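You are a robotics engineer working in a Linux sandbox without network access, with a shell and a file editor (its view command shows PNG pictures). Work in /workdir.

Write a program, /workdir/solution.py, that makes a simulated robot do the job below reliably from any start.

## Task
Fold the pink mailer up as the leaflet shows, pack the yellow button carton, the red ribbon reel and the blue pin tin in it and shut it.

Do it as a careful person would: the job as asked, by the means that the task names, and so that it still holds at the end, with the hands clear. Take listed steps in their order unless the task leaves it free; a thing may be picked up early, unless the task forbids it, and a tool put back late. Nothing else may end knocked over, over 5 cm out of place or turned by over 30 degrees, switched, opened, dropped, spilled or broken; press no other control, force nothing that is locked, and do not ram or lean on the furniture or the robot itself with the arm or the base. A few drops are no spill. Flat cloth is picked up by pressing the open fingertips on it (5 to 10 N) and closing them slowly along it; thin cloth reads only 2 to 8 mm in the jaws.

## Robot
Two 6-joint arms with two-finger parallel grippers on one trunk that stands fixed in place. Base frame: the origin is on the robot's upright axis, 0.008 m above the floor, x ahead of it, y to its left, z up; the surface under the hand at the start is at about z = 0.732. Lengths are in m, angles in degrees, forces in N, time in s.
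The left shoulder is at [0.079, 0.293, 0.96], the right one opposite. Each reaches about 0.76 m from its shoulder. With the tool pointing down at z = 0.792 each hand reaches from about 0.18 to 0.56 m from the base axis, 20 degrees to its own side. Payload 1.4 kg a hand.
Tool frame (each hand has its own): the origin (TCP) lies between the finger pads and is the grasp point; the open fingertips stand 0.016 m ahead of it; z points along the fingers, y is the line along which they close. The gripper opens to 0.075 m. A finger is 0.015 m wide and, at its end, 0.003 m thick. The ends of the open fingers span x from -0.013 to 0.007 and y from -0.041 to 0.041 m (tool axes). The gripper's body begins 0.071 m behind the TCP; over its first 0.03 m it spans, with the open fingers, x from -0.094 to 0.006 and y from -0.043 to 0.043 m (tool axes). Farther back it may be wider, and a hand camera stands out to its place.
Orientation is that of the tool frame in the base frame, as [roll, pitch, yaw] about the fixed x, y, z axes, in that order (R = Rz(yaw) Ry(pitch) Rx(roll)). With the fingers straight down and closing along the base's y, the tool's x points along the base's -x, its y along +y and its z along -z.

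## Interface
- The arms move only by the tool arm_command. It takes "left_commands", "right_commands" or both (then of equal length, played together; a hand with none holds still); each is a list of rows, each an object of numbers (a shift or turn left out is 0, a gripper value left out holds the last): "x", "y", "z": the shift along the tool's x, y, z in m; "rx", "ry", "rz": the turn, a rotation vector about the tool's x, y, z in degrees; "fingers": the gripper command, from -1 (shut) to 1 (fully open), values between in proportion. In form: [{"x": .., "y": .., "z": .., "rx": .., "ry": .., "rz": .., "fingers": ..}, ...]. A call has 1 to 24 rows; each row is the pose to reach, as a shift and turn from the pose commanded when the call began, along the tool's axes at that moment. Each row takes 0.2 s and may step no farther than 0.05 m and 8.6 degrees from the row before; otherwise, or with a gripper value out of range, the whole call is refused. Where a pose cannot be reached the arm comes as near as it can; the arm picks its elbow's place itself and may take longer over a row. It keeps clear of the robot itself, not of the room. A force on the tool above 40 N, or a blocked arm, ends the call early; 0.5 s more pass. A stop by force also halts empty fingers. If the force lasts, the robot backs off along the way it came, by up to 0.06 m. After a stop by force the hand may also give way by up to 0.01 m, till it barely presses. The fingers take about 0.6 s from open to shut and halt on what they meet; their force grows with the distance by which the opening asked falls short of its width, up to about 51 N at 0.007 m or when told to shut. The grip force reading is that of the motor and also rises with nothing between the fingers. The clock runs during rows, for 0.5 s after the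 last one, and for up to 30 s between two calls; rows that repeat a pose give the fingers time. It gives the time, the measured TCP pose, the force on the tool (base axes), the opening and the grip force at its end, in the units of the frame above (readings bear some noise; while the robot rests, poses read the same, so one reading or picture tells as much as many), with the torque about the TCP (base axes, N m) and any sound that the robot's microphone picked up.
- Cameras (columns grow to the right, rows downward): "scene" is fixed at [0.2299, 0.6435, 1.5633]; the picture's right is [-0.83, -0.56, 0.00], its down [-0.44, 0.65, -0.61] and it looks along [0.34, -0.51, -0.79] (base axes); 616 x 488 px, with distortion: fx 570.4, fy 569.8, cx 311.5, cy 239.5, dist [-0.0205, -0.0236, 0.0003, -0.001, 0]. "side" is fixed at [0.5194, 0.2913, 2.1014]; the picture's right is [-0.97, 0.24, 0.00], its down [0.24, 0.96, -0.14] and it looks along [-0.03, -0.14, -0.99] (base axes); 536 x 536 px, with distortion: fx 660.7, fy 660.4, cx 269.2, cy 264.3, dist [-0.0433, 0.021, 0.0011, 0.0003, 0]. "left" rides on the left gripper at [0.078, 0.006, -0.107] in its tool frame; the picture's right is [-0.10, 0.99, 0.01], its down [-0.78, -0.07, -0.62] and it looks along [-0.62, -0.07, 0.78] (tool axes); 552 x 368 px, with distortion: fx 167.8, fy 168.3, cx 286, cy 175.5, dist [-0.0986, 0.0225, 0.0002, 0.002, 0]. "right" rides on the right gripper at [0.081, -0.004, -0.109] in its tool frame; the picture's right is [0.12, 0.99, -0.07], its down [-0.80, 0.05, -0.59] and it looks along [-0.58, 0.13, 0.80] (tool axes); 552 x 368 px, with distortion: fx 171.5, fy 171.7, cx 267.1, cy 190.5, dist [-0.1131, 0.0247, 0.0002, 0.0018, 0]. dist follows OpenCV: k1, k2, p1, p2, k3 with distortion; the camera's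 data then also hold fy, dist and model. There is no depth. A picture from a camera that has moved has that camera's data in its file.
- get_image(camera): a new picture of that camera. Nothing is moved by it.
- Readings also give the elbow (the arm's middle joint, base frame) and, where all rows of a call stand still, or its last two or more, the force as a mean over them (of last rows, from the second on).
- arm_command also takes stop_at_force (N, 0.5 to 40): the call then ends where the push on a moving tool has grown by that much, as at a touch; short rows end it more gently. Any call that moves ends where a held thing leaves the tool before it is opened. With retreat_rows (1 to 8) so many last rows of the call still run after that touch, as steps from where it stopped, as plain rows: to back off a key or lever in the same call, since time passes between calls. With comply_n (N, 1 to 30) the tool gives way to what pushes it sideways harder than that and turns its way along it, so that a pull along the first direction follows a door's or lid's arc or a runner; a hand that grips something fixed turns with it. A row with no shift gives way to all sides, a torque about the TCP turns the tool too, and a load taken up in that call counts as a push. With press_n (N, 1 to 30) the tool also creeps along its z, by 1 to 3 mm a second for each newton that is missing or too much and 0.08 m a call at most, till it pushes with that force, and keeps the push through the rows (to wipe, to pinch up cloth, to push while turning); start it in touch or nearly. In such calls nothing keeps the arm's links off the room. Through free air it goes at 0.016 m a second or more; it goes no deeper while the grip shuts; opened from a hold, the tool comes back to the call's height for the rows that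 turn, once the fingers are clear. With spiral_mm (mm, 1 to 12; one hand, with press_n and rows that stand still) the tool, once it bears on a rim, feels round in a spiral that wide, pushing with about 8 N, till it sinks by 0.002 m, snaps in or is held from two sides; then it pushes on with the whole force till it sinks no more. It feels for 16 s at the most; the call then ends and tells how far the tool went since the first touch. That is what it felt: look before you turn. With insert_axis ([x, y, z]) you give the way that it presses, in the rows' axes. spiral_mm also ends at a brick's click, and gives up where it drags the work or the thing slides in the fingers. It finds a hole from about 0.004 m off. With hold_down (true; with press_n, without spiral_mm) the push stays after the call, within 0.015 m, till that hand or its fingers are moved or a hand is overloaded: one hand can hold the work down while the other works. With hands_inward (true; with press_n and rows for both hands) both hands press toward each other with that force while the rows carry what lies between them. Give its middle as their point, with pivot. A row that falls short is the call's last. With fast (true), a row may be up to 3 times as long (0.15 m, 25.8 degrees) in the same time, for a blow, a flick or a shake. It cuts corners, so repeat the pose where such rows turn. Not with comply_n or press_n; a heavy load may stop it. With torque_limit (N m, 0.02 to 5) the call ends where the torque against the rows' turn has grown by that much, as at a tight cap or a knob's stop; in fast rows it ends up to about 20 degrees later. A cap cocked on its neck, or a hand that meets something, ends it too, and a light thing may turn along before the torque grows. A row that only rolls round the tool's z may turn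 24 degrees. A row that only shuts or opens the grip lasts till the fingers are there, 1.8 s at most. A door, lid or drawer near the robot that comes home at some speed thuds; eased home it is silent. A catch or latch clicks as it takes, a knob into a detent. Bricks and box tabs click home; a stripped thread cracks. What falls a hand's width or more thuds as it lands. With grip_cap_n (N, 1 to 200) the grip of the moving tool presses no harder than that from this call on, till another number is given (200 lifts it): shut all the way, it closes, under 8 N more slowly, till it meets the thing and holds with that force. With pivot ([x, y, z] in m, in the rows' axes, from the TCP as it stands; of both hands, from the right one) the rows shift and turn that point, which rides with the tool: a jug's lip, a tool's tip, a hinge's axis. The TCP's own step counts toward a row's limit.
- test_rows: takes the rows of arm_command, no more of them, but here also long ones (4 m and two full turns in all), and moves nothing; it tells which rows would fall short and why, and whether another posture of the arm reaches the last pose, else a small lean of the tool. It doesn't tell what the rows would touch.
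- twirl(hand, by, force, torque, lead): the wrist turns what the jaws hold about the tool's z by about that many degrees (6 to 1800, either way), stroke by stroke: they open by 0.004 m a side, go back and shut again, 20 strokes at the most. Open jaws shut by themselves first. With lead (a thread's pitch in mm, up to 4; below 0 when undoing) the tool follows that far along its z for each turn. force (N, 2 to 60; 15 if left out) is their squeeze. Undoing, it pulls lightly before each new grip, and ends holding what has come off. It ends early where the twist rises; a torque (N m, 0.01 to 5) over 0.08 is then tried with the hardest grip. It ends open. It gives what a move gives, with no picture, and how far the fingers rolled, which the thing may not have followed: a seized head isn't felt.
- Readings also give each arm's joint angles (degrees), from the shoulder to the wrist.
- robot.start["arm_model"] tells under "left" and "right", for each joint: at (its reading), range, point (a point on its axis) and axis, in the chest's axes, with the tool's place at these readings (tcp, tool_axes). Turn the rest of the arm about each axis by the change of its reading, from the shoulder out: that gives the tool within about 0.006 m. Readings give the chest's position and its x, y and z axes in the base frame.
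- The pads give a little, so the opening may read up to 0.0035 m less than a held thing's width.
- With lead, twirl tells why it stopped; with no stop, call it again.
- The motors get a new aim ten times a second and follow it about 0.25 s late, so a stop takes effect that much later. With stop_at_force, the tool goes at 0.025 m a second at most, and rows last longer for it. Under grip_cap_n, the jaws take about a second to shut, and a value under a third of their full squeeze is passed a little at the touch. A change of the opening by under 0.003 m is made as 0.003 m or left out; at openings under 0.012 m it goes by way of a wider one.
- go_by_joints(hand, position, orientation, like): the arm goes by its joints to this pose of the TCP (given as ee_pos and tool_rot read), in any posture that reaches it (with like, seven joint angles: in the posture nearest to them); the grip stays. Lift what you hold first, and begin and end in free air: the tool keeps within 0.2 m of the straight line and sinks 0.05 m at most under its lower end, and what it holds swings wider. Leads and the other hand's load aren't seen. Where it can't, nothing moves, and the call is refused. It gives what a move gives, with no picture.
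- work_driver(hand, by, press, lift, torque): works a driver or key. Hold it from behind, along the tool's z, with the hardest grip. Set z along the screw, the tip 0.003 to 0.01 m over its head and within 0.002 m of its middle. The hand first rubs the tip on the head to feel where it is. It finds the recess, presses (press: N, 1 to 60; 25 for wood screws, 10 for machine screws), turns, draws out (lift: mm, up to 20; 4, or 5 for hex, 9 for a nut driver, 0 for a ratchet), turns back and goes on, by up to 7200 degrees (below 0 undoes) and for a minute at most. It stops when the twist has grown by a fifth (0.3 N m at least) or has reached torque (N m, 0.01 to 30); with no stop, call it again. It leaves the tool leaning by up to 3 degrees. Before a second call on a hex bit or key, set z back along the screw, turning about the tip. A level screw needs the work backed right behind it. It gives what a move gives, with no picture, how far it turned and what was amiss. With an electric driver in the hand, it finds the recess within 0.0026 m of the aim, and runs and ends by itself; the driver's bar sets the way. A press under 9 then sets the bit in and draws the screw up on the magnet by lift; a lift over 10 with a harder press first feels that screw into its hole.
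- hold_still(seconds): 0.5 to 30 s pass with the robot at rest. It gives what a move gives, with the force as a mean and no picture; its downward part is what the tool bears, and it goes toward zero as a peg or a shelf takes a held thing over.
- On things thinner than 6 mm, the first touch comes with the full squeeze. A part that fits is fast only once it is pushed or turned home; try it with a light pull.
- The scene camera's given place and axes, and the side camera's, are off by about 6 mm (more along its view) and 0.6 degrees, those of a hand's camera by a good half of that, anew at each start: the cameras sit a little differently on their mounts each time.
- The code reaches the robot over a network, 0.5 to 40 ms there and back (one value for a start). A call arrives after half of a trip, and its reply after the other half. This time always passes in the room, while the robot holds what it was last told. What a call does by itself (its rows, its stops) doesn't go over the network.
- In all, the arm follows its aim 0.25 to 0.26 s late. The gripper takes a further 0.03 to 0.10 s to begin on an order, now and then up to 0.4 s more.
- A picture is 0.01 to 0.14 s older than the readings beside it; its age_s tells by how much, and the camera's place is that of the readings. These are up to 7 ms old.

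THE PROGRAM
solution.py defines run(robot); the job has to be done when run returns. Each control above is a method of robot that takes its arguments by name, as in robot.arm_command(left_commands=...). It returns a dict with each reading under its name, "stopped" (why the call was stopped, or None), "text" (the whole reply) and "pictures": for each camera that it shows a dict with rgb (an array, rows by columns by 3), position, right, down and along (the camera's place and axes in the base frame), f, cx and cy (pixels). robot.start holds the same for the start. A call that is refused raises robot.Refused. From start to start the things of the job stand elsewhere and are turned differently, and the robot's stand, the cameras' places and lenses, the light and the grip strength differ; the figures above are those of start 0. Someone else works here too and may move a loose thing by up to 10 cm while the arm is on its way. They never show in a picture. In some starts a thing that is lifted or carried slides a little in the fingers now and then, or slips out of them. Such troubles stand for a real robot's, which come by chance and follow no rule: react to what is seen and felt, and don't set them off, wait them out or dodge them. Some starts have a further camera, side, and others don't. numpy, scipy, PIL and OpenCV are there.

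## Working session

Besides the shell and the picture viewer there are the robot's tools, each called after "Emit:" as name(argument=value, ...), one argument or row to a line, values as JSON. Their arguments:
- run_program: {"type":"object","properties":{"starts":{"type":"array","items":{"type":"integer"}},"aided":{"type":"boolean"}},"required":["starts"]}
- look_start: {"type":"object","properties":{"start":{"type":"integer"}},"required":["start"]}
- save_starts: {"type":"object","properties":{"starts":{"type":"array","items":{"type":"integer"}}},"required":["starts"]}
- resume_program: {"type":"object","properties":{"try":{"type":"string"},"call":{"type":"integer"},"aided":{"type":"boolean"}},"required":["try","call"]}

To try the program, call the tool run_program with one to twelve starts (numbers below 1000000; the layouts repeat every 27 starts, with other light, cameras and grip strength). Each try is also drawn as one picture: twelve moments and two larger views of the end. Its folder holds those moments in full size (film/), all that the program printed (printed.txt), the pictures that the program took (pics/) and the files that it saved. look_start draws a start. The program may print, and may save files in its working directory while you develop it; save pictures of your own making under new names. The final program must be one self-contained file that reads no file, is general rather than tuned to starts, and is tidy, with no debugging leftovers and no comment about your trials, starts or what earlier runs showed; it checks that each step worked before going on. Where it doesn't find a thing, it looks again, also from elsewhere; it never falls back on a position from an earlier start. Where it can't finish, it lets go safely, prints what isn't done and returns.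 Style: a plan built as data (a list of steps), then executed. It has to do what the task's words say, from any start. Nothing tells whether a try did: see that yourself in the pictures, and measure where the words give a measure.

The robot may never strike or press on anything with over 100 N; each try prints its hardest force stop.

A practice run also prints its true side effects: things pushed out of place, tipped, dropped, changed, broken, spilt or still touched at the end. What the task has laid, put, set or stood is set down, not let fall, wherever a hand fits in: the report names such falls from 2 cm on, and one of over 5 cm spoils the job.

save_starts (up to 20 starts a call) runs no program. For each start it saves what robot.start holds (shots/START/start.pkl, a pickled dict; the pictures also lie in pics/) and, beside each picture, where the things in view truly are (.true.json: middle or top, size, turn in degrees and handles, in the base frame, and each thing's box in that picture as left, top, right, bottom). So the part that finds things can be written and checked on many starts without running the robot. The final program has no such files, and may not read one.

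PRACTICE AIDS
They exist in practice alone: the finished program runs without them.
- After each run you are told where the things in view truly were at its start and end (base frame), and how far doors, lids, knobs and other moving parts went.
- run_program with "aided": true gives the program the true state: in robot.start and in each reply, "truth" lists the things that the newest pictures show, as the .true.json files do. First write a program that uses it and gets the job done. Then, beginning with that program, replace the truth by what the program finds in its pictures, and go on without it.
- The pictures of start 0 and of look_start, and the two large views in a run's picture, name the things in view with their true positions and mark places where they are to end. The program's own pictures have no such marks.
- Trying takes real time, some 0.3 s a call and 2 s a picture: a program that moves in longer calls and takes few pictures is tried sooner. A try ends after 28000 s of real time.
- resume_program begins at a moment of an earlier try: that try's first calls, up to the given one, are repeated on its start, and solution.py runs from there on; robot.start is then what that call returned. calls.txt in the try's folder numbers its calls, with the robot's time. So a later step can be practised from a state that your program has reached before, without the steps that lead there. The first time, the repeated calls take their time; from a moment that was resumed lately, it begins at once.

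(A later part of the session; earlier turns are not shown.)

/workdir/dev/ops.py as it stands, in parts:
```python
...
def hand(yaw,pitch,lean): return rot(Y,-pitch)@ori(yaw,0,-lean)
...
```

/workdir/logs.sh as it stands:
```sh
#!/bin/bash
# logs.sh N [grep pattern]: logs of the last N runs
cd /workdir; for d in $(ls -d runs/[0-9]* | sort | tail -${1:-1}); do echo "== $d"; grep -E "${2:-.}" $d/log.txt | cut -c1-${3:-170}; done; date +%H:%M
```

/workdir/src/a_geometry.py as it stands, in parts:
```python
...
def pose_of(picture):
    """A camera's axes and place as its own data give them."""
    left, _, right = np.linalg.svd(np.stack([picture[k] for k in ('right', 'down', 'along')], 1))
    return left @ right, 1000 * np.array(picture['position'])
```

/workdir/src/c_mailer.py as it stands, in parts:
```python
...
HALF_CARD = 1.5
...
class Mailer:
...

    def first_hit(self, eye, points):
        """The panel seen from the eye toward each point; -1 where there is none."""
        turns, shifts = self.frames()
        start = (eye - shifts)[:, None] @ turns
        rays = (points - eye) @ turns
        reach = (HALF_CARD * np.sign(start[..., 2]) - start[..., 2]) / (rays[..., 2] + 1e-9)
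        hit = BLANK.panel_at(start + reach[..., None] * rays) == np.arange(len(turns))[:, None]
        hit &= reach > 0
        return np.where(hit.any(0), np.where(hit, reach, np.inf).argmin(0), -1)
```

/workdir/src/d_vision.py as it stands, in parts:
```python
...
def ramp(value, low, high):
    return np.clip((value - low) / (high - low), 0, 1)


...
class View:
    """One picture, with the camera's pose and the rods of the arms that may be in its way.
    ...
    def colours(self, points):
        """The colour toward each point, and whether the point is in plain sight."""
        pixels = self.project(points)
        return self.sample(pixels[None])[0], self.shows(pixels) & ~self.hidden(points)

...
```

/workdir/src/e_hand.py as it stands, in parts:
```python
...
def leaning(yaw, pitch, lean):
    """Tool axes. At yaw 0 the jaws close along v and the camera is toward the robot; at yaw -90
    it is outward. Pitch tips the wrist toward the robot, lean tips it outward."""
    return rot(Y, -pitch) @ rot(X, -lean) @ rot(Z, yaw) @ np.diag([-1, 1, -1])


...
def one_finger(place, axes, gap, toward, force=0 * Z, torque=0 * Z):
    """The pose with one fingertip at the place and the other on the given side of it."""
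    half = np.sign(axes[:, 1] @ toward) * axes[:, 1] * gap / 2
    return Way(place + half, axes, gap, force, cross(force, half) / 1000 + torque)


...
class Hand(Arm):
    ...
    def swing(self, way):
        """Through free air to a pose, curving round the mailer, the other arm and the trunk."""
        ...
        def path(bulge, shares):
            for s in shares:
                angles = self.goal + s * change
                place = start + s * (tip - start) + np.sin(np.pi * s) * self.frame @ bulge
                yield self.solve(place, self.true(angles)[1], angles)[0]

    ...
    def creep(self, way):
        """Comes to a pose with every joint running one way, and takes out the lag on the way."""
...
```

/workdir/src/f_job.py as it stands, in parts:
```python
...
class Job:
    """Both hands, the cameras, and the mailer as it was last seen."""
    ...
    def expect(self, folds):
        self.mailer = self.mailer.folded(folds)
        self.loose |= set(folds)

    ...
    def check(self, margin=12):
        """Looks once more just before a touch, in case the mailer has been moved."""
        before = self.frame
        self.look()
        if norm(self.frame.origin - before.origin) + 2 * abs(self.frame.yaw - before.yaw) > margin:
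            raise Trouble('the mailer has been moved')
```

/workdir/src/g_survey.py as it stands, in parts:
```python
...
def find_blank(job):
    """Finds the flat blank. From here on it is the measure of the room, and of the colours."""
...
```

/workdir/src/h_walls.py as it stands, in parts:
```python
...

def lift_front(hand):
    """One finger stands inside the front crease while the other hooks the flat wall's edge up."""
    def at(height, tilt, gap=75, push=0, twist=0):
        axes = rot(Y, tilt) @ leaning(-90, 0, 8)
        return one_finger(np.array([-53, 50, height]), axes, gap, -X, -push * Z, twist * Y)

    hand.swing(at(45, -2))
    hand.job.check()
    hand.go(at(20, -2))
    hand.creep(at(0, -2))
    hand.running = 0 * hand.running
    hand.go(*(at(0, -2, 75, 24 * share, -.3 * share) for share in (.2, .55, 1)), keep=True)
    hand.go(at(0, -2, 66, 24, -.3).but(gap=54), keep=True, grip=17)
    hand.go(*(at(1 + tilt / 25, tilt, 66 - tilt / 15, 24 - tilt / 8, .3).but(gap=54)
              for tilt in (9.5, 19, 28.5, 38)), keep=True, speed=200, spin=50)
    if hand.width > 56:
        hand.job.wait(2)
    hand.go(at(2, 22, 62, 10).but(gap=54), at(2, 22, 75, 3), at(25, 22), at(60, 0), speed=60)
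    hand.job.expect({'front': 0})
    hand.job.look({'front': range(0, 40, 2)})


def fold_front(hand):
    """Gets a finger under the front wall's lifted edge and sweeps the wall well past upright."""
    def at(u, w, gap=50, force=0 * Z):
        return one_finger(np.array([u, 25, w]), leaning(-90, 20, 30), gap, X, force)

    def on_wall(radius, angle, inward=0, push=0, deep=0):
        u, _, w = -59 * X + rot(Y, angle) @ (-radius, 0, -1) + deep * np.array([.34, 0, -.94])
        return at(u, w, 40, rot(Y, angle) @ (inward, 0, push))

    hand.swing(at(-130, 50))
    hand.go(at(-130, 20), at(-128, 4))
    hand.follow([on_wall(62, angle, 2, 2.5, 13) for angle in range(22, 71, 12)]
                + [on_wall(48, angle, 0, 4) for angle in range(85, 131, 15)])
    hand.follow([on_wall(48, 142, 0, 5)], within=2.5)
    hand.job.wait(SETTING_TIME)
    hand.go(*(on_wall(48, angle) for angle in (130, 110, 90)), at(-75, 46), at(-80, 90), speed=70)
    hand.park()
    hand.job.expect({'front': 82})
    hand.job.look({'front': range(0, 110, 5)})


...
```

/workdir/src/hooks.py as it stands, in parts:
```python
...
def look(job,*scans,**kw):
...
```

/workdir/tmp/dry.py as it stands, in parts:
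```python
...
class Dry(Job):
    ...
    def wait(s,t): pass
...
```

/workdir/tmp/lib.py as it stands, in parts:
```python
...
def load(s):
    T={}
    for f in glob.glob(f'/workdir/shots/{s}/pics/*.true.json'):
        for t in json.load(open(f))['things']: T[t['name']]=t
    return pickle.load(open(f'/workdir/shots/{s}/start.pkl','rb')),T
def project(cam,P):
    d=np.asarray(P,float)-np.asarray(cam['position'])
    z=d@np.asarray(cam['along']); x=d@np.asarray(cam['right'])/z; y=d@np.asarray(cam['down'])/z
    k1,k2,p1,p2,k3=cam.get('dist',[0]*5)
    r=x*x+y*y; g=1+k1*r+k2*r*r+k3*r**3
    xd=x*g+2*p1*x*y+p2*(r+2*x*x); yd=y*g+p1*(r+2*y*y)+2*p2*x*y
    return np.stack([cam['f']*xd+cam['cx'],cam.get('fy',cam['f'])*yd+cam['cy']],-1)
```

```bash
cd /workdir && ./logs.sh 1
```

```text
== runs/093_start20
#114 118s resumed 2 118.0 0.0,0.0,0.0,0.0,0.0,0.0
#126 134s P -2 -0.3 17 24 8 6 | 61 0.0 | rest 0.0
#139 150s P -3.5 -0.3 17 24 8 6 | 65 12.2 12.3 12.3 12.3 | rest 0.0
#152 167s P -3.5 -0.6 17 24 8 6 | 64 12.5 12.6 12.6 12.6 | rest 0.0
#165 183s P -5 -0.6 17 24 8 6 | 60 12.3 12.4 12.4 12.4 | rest 0.0
#178 199s P -3.5 -0.6 12 24 8 6 | 64 11.7 11.9 11.9 11.9 | rest 0.4
#191 215s P -3.5 -0.6 24 24 8 6 | 61 12.8 12.9 12.9 12.9 | rest 0.0
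#204 232s P -3.5 -0.6 24 32 8 6 | 64 12.6 12.9 12.9 12.9 | rest 0.0
#213 242s P -2 -0.3 24 32 8 6 | 61 0.0 | rest 0.0
#226 258s P -3.5 -0.6 17 24 0 6 | 64 11.7 11.8 11.8 11.8 | rest 0.0
#239 274s P -3.5 -0.6 17 24 20 6 | 62 11.8 12.0 12.0 12.0 | rest 0.0
#252 290s P -2 -0.3 17 24 20 6 | 66 11.6 11.5 11.5 11.5 | rest 0.0
#261 301s P -2 -0.3 17 24 0 6 | 57 0.0 | rest 0.0
#271 313s P -3.5 -0.6 17 24 35 6 | 66 12.0 0.0 | rest 0.0
#284 330s P -3.5 -0.4 10 16 8 6 | 62 12.1 12.2 12.2 12.1 | rest 0.1
#293 340s P -2 -0.3 17 24 8 6 | 65 0.0 | rest 0.0
16:42
```

```bash
cd /workdir && python3 - <<'EOF'
p='src/h_walls.py'; s=open(p).read()
a=s.index('def lift_front(hand):'); b=s.index('def fold_front(hand):')
s=s[:a]+'''def lift_front(hand):
    """One finger stands inside the front crease while the other hooks the flat wall's edge up."""
    def at(height, tilt=-4.5, gap=75, push=0, twist=0):
        axes = rot(Y, tilt) @ leaning(-90, 0, 8)
        return one_finger(np.array([-52, 50, height]), axes, gap, -X, -push * Z, twist * Y)

    hand.swing(at(48))
    hand.job.check()
    hand.go(at(22))
    hand.creep(at(1))
    hand.running = 0 * hand.running
    hand.go(*(at(0, push=24 * share, twist=-.45 * share) for share in (.2, .55, 1)), keep=True)
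    hand.go(at(0, gap=66, push=24, twist=-.45).but(gap=54), keep=True, grip=15)
    hand.go(*(at(1 + tilt / 25, tilt, 66 - tilt / 15, 24 - tilt / 8, .3).but(gap=54)
              for tilt in (8, 18, 28, 38)), keep=True, speed=200, spin=50)
    if hand.width > 56:
        hand.job.wait(2)
    hand.go(at(2, 22, 62, 10).but(gap=54), at(2, 22, 75, 3), at(25, 22), at(60, 0), speed=60)
    hand.job.expect({'front': 0})
    hand.job.look({'front': range(0, 40, 2)})


'''+s[b:]
open(p,'w').write(s)
EOF
cat tmp/lib.py; python3 - <<'EOF'
import sys,json,glob; sys.path[:0]=['/workdir/src','/workdir/tmp']
from lib import load
from z_plan import *
rows=[]
for s in (0,6,13,18):
    st,T=load(s); row=[]
    for cam in ('scene','right'):
        p=st['pictures'][cam]; v=View(p,pose_of(p),0,None)
        for n in ('yellow button carton','red ribbon reel','blue pin tin'):
            c=np.array(T[n]['centre'])*1000; q=v.project(c); r=int(55*p['f']/((c-v.eye)@v.axes[:,2]))+6
            im=cv2.getRectSubPix(np.ascontiguousarray(p['rgb'][...,::-1]),(2*r,2*r),tuple(map(float,q))); row.append(cv2.resize(im,(170,170),interpolation=cv2.INTER_CUBIC))
    rows.append(np.hstack(row))
cv2.imwrite('/workdir/tmp/a.png',np.vstack(rows))
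EOF
```

```text
import json,glob,pickle,numpy as np,cv2
def load(s):
    T={}
    for f in glob.glob(f'/workdir/shots/{s}/pics/*.true.json'):
        for t in json.load(open(f))['things']: T[t['name']]=t
    return pickle.load(open(f'/workdir/shots/{s}/start.pkl','rb')),T
def project(cam,P):
    d=np.asarray(P,float)-np.asarray(cam['position'])
    z=d@np.asarray(cam['along']); x=d@np.asarray(cam['right'])/z; y=d@np.asarray(cam['down'])/z
    k1,k2,p1,p2,k3=cam.get('dist',[0]*5)
    r=x*x+y*y; g=1+k1*r+k2*r*r+k3*r**3
    xd=x*g+2*p1*x*y+p2*(r+2*x*x); yd=y*g+p1*(r+2*y*y)+2*p2*x*y
    return np.stack([cam['f']*xd+cam['cx'],cam.get('fy',cam['f'])*yd+cam['cy']],-1)
```

View /workdir/tmp/a.png

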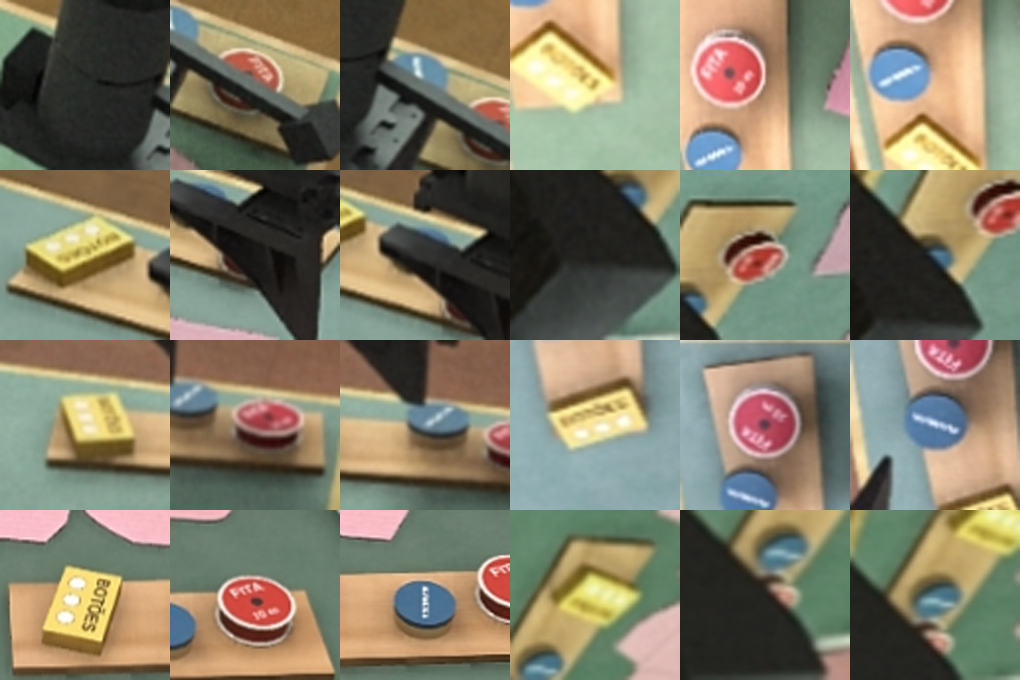

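```bash
cd /workdir && cat > tmp/lay.py <<'EOF'
import sys; sys.path[:0]=['/workdir/src']
from z_plan import *
from scipy.optimize import minimize
np.set_printoptions(precision=0,suppress=True,linewidth=200)
def pts(gap):
    hand = [((0, 0, -138), (85, 0, -138), 6), ((88, 0, -135), (88, 0, -133), 22), ((-44, 0, -117), (-44, 0, -250), 35)]
    hand += [((x, -28, -104), (x, 28, -104), 20) for x in (-12, -44, -76)]
    hand += [((x0, sign * (gap / 2 + 1.5), -2), (x, sign * (gap / 2 + y), -87), 2) for sign in (-1, 1) for x0, x, y in ((5,4, 3), (0,0, 15), (-4,-20, 12), (-8,-40, 9), (-11,-60, 6))]
    return np.array([(*(np.array(a)*s+np.array(b)*(1-s)),r) for a,b,r in hand for s in np.linspace(0,1,14)])
def box(P,c,h): d=abs(P-c)-h; return norm(np.maximum(d,0),axis=1)+np.minimum(d.max(1),0)
WALLS=[((-59,0,31),(1.5,95,31.5)),((59,0,117),(1.5,95,117)),((59,0,130),(1.5,135,45)),((0,90,32),(60,5,33)),((0,-90,32),(60,5,33))]
W=dict(c=46,r=54,t=49); L=73; PT={k:pts(w+7) for k,w in W.items()}
def dist(k,x,P):
    Q=(P-(x[0],x[1],10))@rot(Z,x[2])
    if k=='c': return box(Q,0,(L/2,W[k]/2,9))
    return box(np.c_[norm(Q[:,:2],axis=1),Q[:,2]],0,(W[k]/2,9))
def rim(k,x):
    a=np.radians(np.arange(0,360,15)); P=np.c_[np.cos(a),np.sin(a),0*a]
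    P=P/abs(P).max(1)[:,None]*(L/2,W[k]/2,0) if k=='c' else P*W[k]/2
    return P@rot(Z,x[2]).T+(x[0],x[1],10)
def gaps(order,x):
    x=x.reshape(3,5); g=[]
    for i,k in enumerate(order):
        R=rot(Z,x[i,2])@leaning(0,*x[i,3:]); P=(PT[k][:,:3]+(3,0,4))@R.T+(*x[i,:2],10); r=PT[k][:,3]; E=rim(k,x[i])
        g+=[(box(P,np.array(c),np.array(h))-r).min() for c,h in WALLS]+[83-abs(E[:,1]).max(),57-E[:,0].max(),51+E[:,0].min()]
        for j in range(i): g+=[(dist(order[j],x[j],P)-r).min(),dist(order[j],x[j],E).min()]
    return np.array(g)
def one(a):
    order,seed=a; rng=np.random.default_rng(seed); B=[(-40,40),(-60,60),(-100,10),(22,38),(-8,8)]*3
    x=np.array([rng.uniform(*b) for b in B])
    r=minimize(lambda z:-z[-1],np.r_[x,-20],constraints=dict(type='ineq',fun=lambda z:gaps(order,z[:-1])-z[-1]),bounds=B+[(-50,50)],method='SLSQP',options=dict(maxiter=60))
    return gaps(order,r.x[:-1]).min(),order,r.x[:-1].reshape(3,5)
if __name__=='__main__':
    from multiprocessing import Pool
    R=sorted(Pool(2).map(one,list(product(('rtc','trc','crt','ctr','rct','tcr'),range(25)))),key=lambda r:-r[0])
    for g,o,x in R[:14]: print('%.1f'%g,o,*x)
EOF
time OMP_NUM_THREADS=1 python3 tmp/lay.py
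```

```text
-6.2 crt [ 10.  48. -15.  26.  -3.] [ 30. -60. -14.  38.  -1.] [-16. -27. -72.  29.   0.]
-6.5 crt [ -5.  -7. -10.  23.   2.] [-15.  54. -16.  27.  -6.] [-24. -60. -97.  22.   4.]
-6.7 ctr [ 10.  48. -15.  26.  -3.] [ 30. -60. -12.  34.  -3.] [-16. -27. -72.  29.   0.]
-9.0 rtc [ 24.  37. -43.  27.  -8.] [ -9. -11. -95.  23.   8.] [ 12. -32. -51.  38.   5.]
-9.0 rtc [  3. -19. -59.  28.   7.] [ 11.  21. -64.  33.  -6.] [-33.  42. -97.  38.   5.]
-9.0 rtc [ 10.  48. -15.  26.  -3.] [ 30. -59. -10.  35.  -1.] [-16. -27. -72.  29.   0.]
-9.0 rtc [-20.  54. -79.  25.  -2.] [-22.  20. -87.  36.   6.] [-36.   5. -91.  26.  -3.]
-9.0 rtc [  5.  -8. -90.  28.   2.] [-36.  45.  -6.  23.   5.] [-25.  23. -83.  33.   7.]
-9.0 rtc [ 26. -41. -39.  30.  -6.] [ -9.  -9. -33.  34.  -8.] [-20.  12. -91.  38.   5.]
-9.0 rtc [ -8.  26. -69.  23.   8.] [  5.  17. -37.  30.  -6.] [-15.  28.  -0.  36.   7.]
-9.0 rtc [-18.  -5. -87.  30.  -1.] [-34. -48.   8.  33.  -1.] [ 11. -28. -67.  23.  -7.]
-9.0 rtc [ 18.  13. -20.  32.  -2.] [ 32.  -9. -83.  38.  -8.] [-21.  21.   8.  25.   6.]
-9.0 rtc [ 15.  17. -86.  24.   1.] [ 26. -36. -77.  36.  -4.] [ -7. -17. -92.  29.  -3.]
-9.0 rtc [-14. -11. -37.  30.   1.] [  6.  45. -90.  34.   5.] [ 17. -11.   4.  23.   5.]
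real	0m24.926s
user	0m47.726s
sys	0m0.070s
```

```bash
cd /workdir && python3 - <<'EOF'
s=open('tmp/lay.py').read()
s=s.replace("(P-(x[0],x[1],10))@","(P-(x[0],x[1],-81))@").replace("W[k]/2,9))","W[k]/2,100))")
s=s.replace("WALLS=[((-59,0,31),(1.5,95,31.5)),((59,0,117),(1.5,95,117)),((59,0,130),(1.5,135,45)),((0,90,32),(60,5,33)),((0,-90,32),(60,5,33))]","WALLS=[((-59,0,31),(1.5,95,31.5)),((157.5,0,117),(100,135,117)),((0,90,32),(60,5,33)),((0,-90,32),(60,5,33))]\nFAT=[((-157.5,0,-37),(100,295,100)),((0,185,-35),(260,100,100)),((0,-185,-35),(260,100,100))]")
s=s.replace("        for j in range(i)","        g+=[(box(P[84:],np.array(c),np.array(h))-r[84:]).min() for c,h in FAT]\n        for j in range(i)")
s=s.replace("x=np.array([rng.uniform(*b) for b in B])","x=np.array([rng.uniform(*b) for b in B]); x[1::5]=rng.permutation([-45,0,45]); x[::5]*=.5")
s=s.replace("    for g,o,x in R[:14]: print('%.1f'%g,o,*x)","    for g,o,x in list({(round(r[0],1),r[1]):r for r in R}.values())[:12]: print('%.1f'%g,o,*x)").replace("range(25)","range(40)")
open('tmp/lay.py','w').write(s)
EOF
time OMP_NUM_THREADS=1 python3 tmp/lay.py
```

```text
6.6 trc [ 26.   4. -20.  38.  -1.] [-17.  43.  -1.  23.  -8.] [ -7. -48.  -2.  31.   8.]
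6.4 tcr [ 26.   4. -38.  37.  -8.] [ -7. -48.  -2.  31.   8.] [-13.  46. -90.  22.   5.]
6.2 crt [-2. 49.  2. 31. -8.] [ 22. -48. -49.  38.  -7.] [-17.  -6. -85.  23.   8.]
6.2 ctr [-7. 49.  2. 28. -8.] [ 23. -50. -48.  38.  -7.] [-16.  -8. -89.  27.   8.]
6.1 rct [ 17. -50. -89.  23.  -8.] [-8. 49.  2. 22. -8.] [-19.  -5. -91.  33.   8.]
6.0 tcr [ 26. -47.  -1.  37.   8.] [-8. 49.  1. 31. -8.] [-15.  -7. -86.  24.   8.]
5.9 tcr [-20.   8. -92.  30.   8.] [ 11. -49.  -6.  29.   5.] [24. 45.  9. 38. -8.]
5.8 crt [ -0. -49.  -4.  36.   7.] [-17.  47. -90.  22.   8.] [ 21.   3. -65.  38.  -8.]
5.8 rct [ 24. -45.  -7.  38.   8.] [ 1. 49.  1. 33. -8.] [-16.  -5. -82.  23.   8.]
5.7 tcr [-20.  47.   1.  22.  -8.] [ -6. -49.  -8.  27.   8.] [ 22.   9. -50.  38.  -6.]
5.7 rct [-17. -11. -93.  31.   7.] [13. 49.  5. 30. -6.] [ 24. -50. -48.  38.  -7.]
5.6 tcr [27. 48.  1. 36. -8.] [ -8. -49.  -2.  30.   8.] [-18.  14.  -1.  24.   7.]
real	0m32.978s
user	1m1.327s
sys	0m0.076s
```

```bash
cd /workdir && cat > tmp/it0.py <<'EOF'
import sys,pickle; sys.path[:0]=['/workdir/src','/workdir/tmp']
from lib import load
from z_plan import *
import g_survey
np.set_printoptions(precision=2,suppress=True,linewidth=200)
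def one(s):
    st,T=load(s)
    class R:
        start=st
        def get_image(camera): return dict(pictures={camera:st['pictures'][camera]})
    j=Job(R); V=[]; f=g_survey.fit
    def spy(m,v,*a): V[:]=v; return f(m,v,*a)
    g_survey.fit=spy; find_blank(j); g_survey.fit=f
    t=T['pink mailer']; dy=j.mailer.yaw-t['yaw']-90; out={}
    for n in('yellow button carton','red ribbon reel','blue pin tin','notions board'):
        out[n]=(j.mailer.origin+rot(Z,dy)@(1000*(np.array(T[n]['centre'])-t['centre'])),T[n]['yaw']+dy,1000*np.array(T[n]['size']))
    return s,j.mailer,{n:View(v.picture,(v.axes,v.eye),v.slack,v.rods,j.casts[n]) for n,v in zip(j.poses,V)},out
if __name__=='__main__':
    from multiprocessing import Pool
    D=Pool(2).map(one,range(27)); pickle.dump(D,open('/workdir/tmp/items.pkl','wb'))
    print(D[0][3],D[0][1].origin)
    for n in D[0][3]:
        C=[]
        for s,m,V,T in D:
            c,yaw,size=T[n]; a=np.radians(np.arange(0,360,10)); P=np.c_[np.cos(a),np.sin(a),0*a]
            if n[0] in 'yn': P/=abs(P).max(1)[:,None]
            P=(P*size*(.44 if n[0]=='n' else .3)+size*Z/2)@rot(Z,yaw).T+c
            for k,v in V.items():
                col,ok=v.colours(P)
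                if ok.mean()>.8: C.append(np.median(col[ok],0))
        C=np.array(C); C=np.c_[C,C[:,1]-C[:,0],-C[:,1]-2*C[:,0]]; print(n,len(C)); print(np.percentile(C,[2,15,50,85,98],axis=0).T)
EOF
OMP_NUM_THREADS=1 python3 tmp/it0.py
```

```text
multiprocessing.pool.RemoteTraceback: 
"""
Traceback (most recent call last):
  File "/workdir/tmp/it0.py", line 16, in one
    out[n]=(j.mailer.origin+rot(Z,dy)@(1000*(np.array(T[n]['centre'])-t['centre'])),T[n]['yaw']+dy,1000*np.array(T[n]['size']))
                                                      ~^^^
KeyError: 'notions board'
"""

The above exception was the direct cause of the following exception:

Traceback (most recent call last):
  File "/workdir/tmp/it0.py", line 20, in <module>
    D=Pool(2).map(one,range(27)); pickle.dump(D,open('/workdir/tmp/items.pkl','wb'))
KeyError: 'notions board'
```

```bash
cd /workdir && sed -i "s/^        out\[n\]=/        if n in T: out[n]=/; s/^            c,yaw,size=T\[n\];/            if n not in T: print('no',n,s); continue\n            c,yaw,size=T[n];/" tmp/it0.py && OMP_NUM_THREADS=1 python3 tmp/it0.py 2>&1 | tail -40
```

```text
{'yellow button carton': (array([ 514.81, -101.08,  756.  ]), np.float64(46.049885524782425), array([76., 48., 16.])), 'red ribbon reel': (array([ 354.82, -117.22,  755.  ]), np.float64(149.04988552478244), array([54., 54., 16.])), 'blue pin tin': (array([ 427.83, -129.16,  755.  ]), np.float64(121.04988552478243), array([47., 47., 16.])), 'notions board': (array([ 432.82, -111.15,  743.  ]), np.float64(-82.95011447521757), array([ 95., 269.,   9.]))} [381.55 192.8  740.  ]
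yellow button carton 85
[[-0.01  0.03  0.07  0.09  0.13]
 [-0.65 -0.55 -0.46 -0.39 -0.14]
 [ 1.68  1.89  1.92  1.94  1.95]
 [-0.78 -0.62 -0.54 -0.43 -0.2 ]
 [ 0.06  0.24  0.36  0.43  0.5 ]]
red ribbon reel 88
[[ 0.49  0.55  0.67  0.77  0.99]
 [-0.15 -0.1  -0.    0.05  0.16]
 [ 1.79  1.83  1.88  1.93  1.94]
 [-0.98 -0.82 -0.66 -0.54 -0.47]
 [-1.96 -1.57 -1.31 -1.09 -0.88]]
blue pin tin 92
[[-0.48 -0.39 -0.27 -0.17 -0.03]
 [ 0.01  0.13  0.19  0.25  0.32]
 [ 1.37  1.51  1.61  1.71  1.86]
 [ 0.06  0.31  0.47  0.63  0.74]
 [-0.03  0.19  0.36  0.54  0.71]]
no notions board 2
no notions board 6
no notions board 9
no notions board 11
no notions board 12
no notions board 17
no notions board 18
no notions board 23
no notions board 24
no notions board 25
no notions board 26
notions board 39
[[ 0.08  0.11  0.14  0.16  0.18]
 [-0.37 -0.32 -0.26 -0.23 -0.21]
 [ 1.77  1.81  1.85  1.89  1.92]
 [-0.51 -0.45 -0.41 -0.35 -0.33]
 [-0.1  -0.06  0.01  0.04  0.13]]
```

```bash
cd /workdir && cat > src/i_packing.py <<'EOF'
from h_walls import *


# ---------------------------------------------------------------- the things to pack

THICKNESS, BOARD = 16, 9
LOOK_IN = Way((-15, -45, 110), leaning(-90, 8, 0))


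@dataclass(eq=False)
class Thing:
    """tint: how much a colour is its own. berth: u, v and the hand's heading, pitch and lean there."""
    name: str
    size: tuple
    tint: callable
    berth: tuple

    @property
    def round(self):
        return self.size[0] == self.size[1]


THINGS = [
    Thing('yellow button carton', (71, 45), lambda red, blue: ramp(-blue - 2 * abs(red - .03), .08, .35),
          (-2, 49, 0, 31, -8)),
    Thing('red ribbon reel', (49, 49), lambda red, blue: ramp(red + np.minimum(blue, 0), .35, .6),
          (21, -47, -49, 37, -6)),
    Thing('blue pin tin', (48, 48), lambda red, blue: ramp(np.minimum(2.5 * blue, blue - red), .08, .35),
          (-16, -6, -85, 25, 8))]


@dataclass
class Sighting:
    """How well a thing's outline fits, and where in the room its top is."""
    score: float
    top: np.ndarray
    yaw: float
    size: np.ndarray

    def balls(self):
        ring = np.array([rot(Z, angle) @ X for angle in range(0, 360, 15)])
        if self.size[0] != self.size[1]:
            ring /= abs(ring).max(1)[:, None]
        ring = ring * (*self.size / 2 - 6, 0) @ rot(Z, self.yaw).T
        return np.c_[self.top - 7 * Z + np.r_[ring, ring[::3] / 2], np.full(32, 8)]


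def match(mailer, thing, views, middle, cell, count, scales, yaws):
    """Where the thing's outline fits its colour best, on a grid round the middle."""
    def grid(count):
        return cell * np.moveaxis(np.mgrid[-count:count + 1, -count:count + 1, :1][..., 0], 0, -1)

    points, total, weight = (middle + grid(count)).reshape(-1, 3), 0, .03
    for view in views:
        colour, plain = view.colours(points)
        plain &= mailer.first_hit(view.eye, points, 1) < 0
        sharp = plain * (view.picture['f'] / norm(points - view.eye, axis=1)) ** 2
        total, weight = total + sharp * thing.tint(colour[:, 0], colour[:, 1]), weight + sharp
    chart = cv2.morphologyEx((total / weight).reshape(2 * count + 1, -1), cv2.MORPH_CLOSE,
                             cv2.getStructuringElement(cv2.MORPH_ELLIPSE, (12 // cell | 1,) * 2))
    found = []
    for size, yaw in product(np.outer(scales, thing.size), [0] if thing.round else yaws):
        near = (grid(54 // cell) @ rot(Z, yaw))[..., :2]
        beyond = norm(near, axis=-1) - size[0] / 2 if thing.round else (abs(near) - size / 2).max(-1)
        inside = ramp(beyond, cell / 2, -cell / 2)
        rim, around = inside * (beyond > -10), (1 - inside) * (beyond < 7)
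        scores = cv2.filter2D(chart, -1, rim / rim.sum() - around / around.sum(), borderType=cv2.BORDER_CONSTANT)
        found.append(Sighting(scores.max(), points[scores.argmax()], yaw, size))
    return max(found, key=lambda sighting: sighting.score)


def spot(mailer, thing, views):
    """Finds a thing on the table, on the board or in the mailer; None if it is not to be seen."""
    found = []
    for height in mailer.origin[2] + THICKNESS - HALF_CARD + np.array([0, BOARD]):
        rough = match(mailer, thing, views, (470, -90, height), 4, 89, [1], range(0, 180, 15))
        found.append(match(mailer, thing, views, rough.top, 1, 60, (.9, .95, 1, 1.05, 1.1),
                           rough.yaw + np.arange(-12, 13, 3)))
    best = max(found, key=lambda sighting: sighting.score)
    if (abs((best.top - mailer.origin) @ rot(Z, mailer.yaw)) < (59, 90, 99)).all():
        best = replace(found[0], top=found[0].top + 2 * HALF_CARD * Z)
    return best if best.score > .35 else None
EOF
python3 - <<'EOF'
p='/workdir/src/c_mailer.py'; s=open(p).read()
s=s.replace('''    def first_hit(self, eye, points):
        """The panel seen from the eye toward each point; -1 where there is none."""''','''    def first_hit(self, eye, points, limit=np.inf):
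        """The panel seen from the eye toward each point (limit 1: before it); -1 where there is none."""''').replace("hit &= reach > 0","hit &= (reach > 0) & (reach < limit)")
open(p,'w').write(s)
EOF
cat > tmp/it1.py <<'EOF'
import sys,pickle,time; sys.path[:0]=['/workdir/src','/workdir/tmp']
from i_packing import *
D=pickle.load(open('/workdir/tmp/items.pkl','rb'))
def one(i):
    s,m,V,T=D[i]; out=[]; t=time.time()
    for th in THINGS:
        f=spot(m,th,list(V.values())); c,yaw,size=T[th.name]
        out.append('none' if not f else '%.2f %3.0f %3.0f %2.0f w%+.0f'%(f.score,*(f.top-c-size*Z/2),f.size[1]-size[1])+('' if th.round else ' y%+3.0f'%((f.yaw-yaw+90)%180-90)))
    return f'{s:2} {len(V)} '+' | '.join(out)+' %.0fs'%(time.time()-t)
from multiprocessing import Pool
print('\n'.join(Pool(2).map(one,range(27))))
EOF
OMP_NUM_THREADS=1 python3 tmp/it1.py
```

```text
 0 4 0.52  -1   3 -10 w+2 y -1 | 0.70  -1   4  0 w-10 | 0.63  -3   4  0 w-4 4s
 1 4 0.59  -2   5  0 w+5 y +2 | 0.45  -0   2 -2 w-4 | 0.79  -4   4  2 w-1 4s
 2 4 0.59  -2   3 -8 w+5 y +1 | 0.61   1   3 -2 w-8 | 0.60  -1   6  0 w-2 4s
 3 4 0.67   3   4 -9 w+5 y +0 | 0.58   2   3  0 w-7 | 0.80   0   5  0 w-2 4s
 4 4 0.55   2   2 -10 w+9 y +0 | 0.60   2   2 -2 w-5 | 0.75   1   4 -2 w-4 4s
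 5 4 0.67   3   2 -8 w+5 y -0 | 0.69   2   2 -2 w-11 | 0.73   1   5  2 w-2 4s
 6 4 0.47  -5   4 -1 w+4 y -0 | 0.55  -2   1 -2 w-6 | 0.46  -3   3  0 w-4 4s
 7 4 0.57  -2   5 -0 w+3 y +2 | 0.64  -0   4 -2 w-6 | 0.66  -2   5  1 w-3 4s
 8 4 0.53   2   3 -7 w+4 y +2 | 0.81   3   3 -0 w-6 | 0.81   1   3  2 w+0 4s
 9 4 0.50   2   1 -10 w+3 y +0 | 0.47  -0   2 -0 w-8 | 0.51  -1   1 -0 w-4 4s
10 4 0.61   1  -1 -8 w+4 y -2 | 0.84   1   4  0 w-9 | 0.80  -1   4  0 w-3 4s
11 4 0.56  -2   2 -8 w+4 y -1 | 0.67  -2   4 -2 w-10 | 0.62  -3   4  0 w-4 4s
12 4 0.58  -0   6 -1 w+5 y -1 | 0.75   2   3 -0 w-11 | 0.57   0   7 -1 w-2 4s
13 4 0.56   2   5 -2 w+2 y -0 | 0.70   3   3 -0 w-10 | 0.65   3   3 -2 w-2 4s
14 4 0.57  -4   3  1 w+5 y -2 | 0.63  -2   4  0 w-8 | 0.64   2  -1 -8 w-1 4s
15 4 0.63  -0   1 -9 w+5 y +2 | 0.75  -2   5  0 w-7 | 0.74   1   5 -8 w-2 4s
16 4 0.61   2   4 -8 w+3 y +0 | 0.64   3   2 -2 w-5 | 0.73   3   4  0 w-1 4s
17 4 0.50  -4   2  1 w+3 y -0 | 0.61  -3   2 -1 w-5 | 0.76  -3   2  1 w-2 4s
18 4 0.65   2   4 -8 w+4 y -1 | 0.66   3   6 -2 w-9 | 0.70   2   4  0 w-2 4s
19 4 0.68   1   0 -11 w+5 y -0 | 0.79   1   2 -0 w-7 | 0.70  -2   1 -0 w-2 4s
20 4 0.61  -3   3 -1 w+6 y -2 | 0.75  -1   4 -0 w-6 | 0.77  -1   4 -1 w-1 4s
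21 4 0.59  -2   6  0 w+5 y -1 | 0.48   0   8  0 w-5 | 0.64  -0   7 -1 w-4 4s
22 4 0.58  -3   3 -1 w+7 y -0 | 0.79  -1   3 -0 w-10 | 0.74  -2   3 -0 w-2 4s
23 4 0.62  -1   3 -7 w+2 y -0 | 0.68  -0   4 -1 w-7 | 0.55  -1   5  0 w-4 4s
24 4 0.67   1   1  0 w+5 y -1 | 0.66   1   4 -1 w-5 | 0.83   1   3 -0 w-2 4s
25 4 0.55   2   3 -8 w+4 y -1 | 0.81   2   3 -2 w-8 | 0.63   0   6  0 w-2 4s
26 4 0.68  -1   3 -1 w+3 y -0 | 0.87   0   3 -1 w-7 | 0.76  -1   3  1 w-2 4s
```

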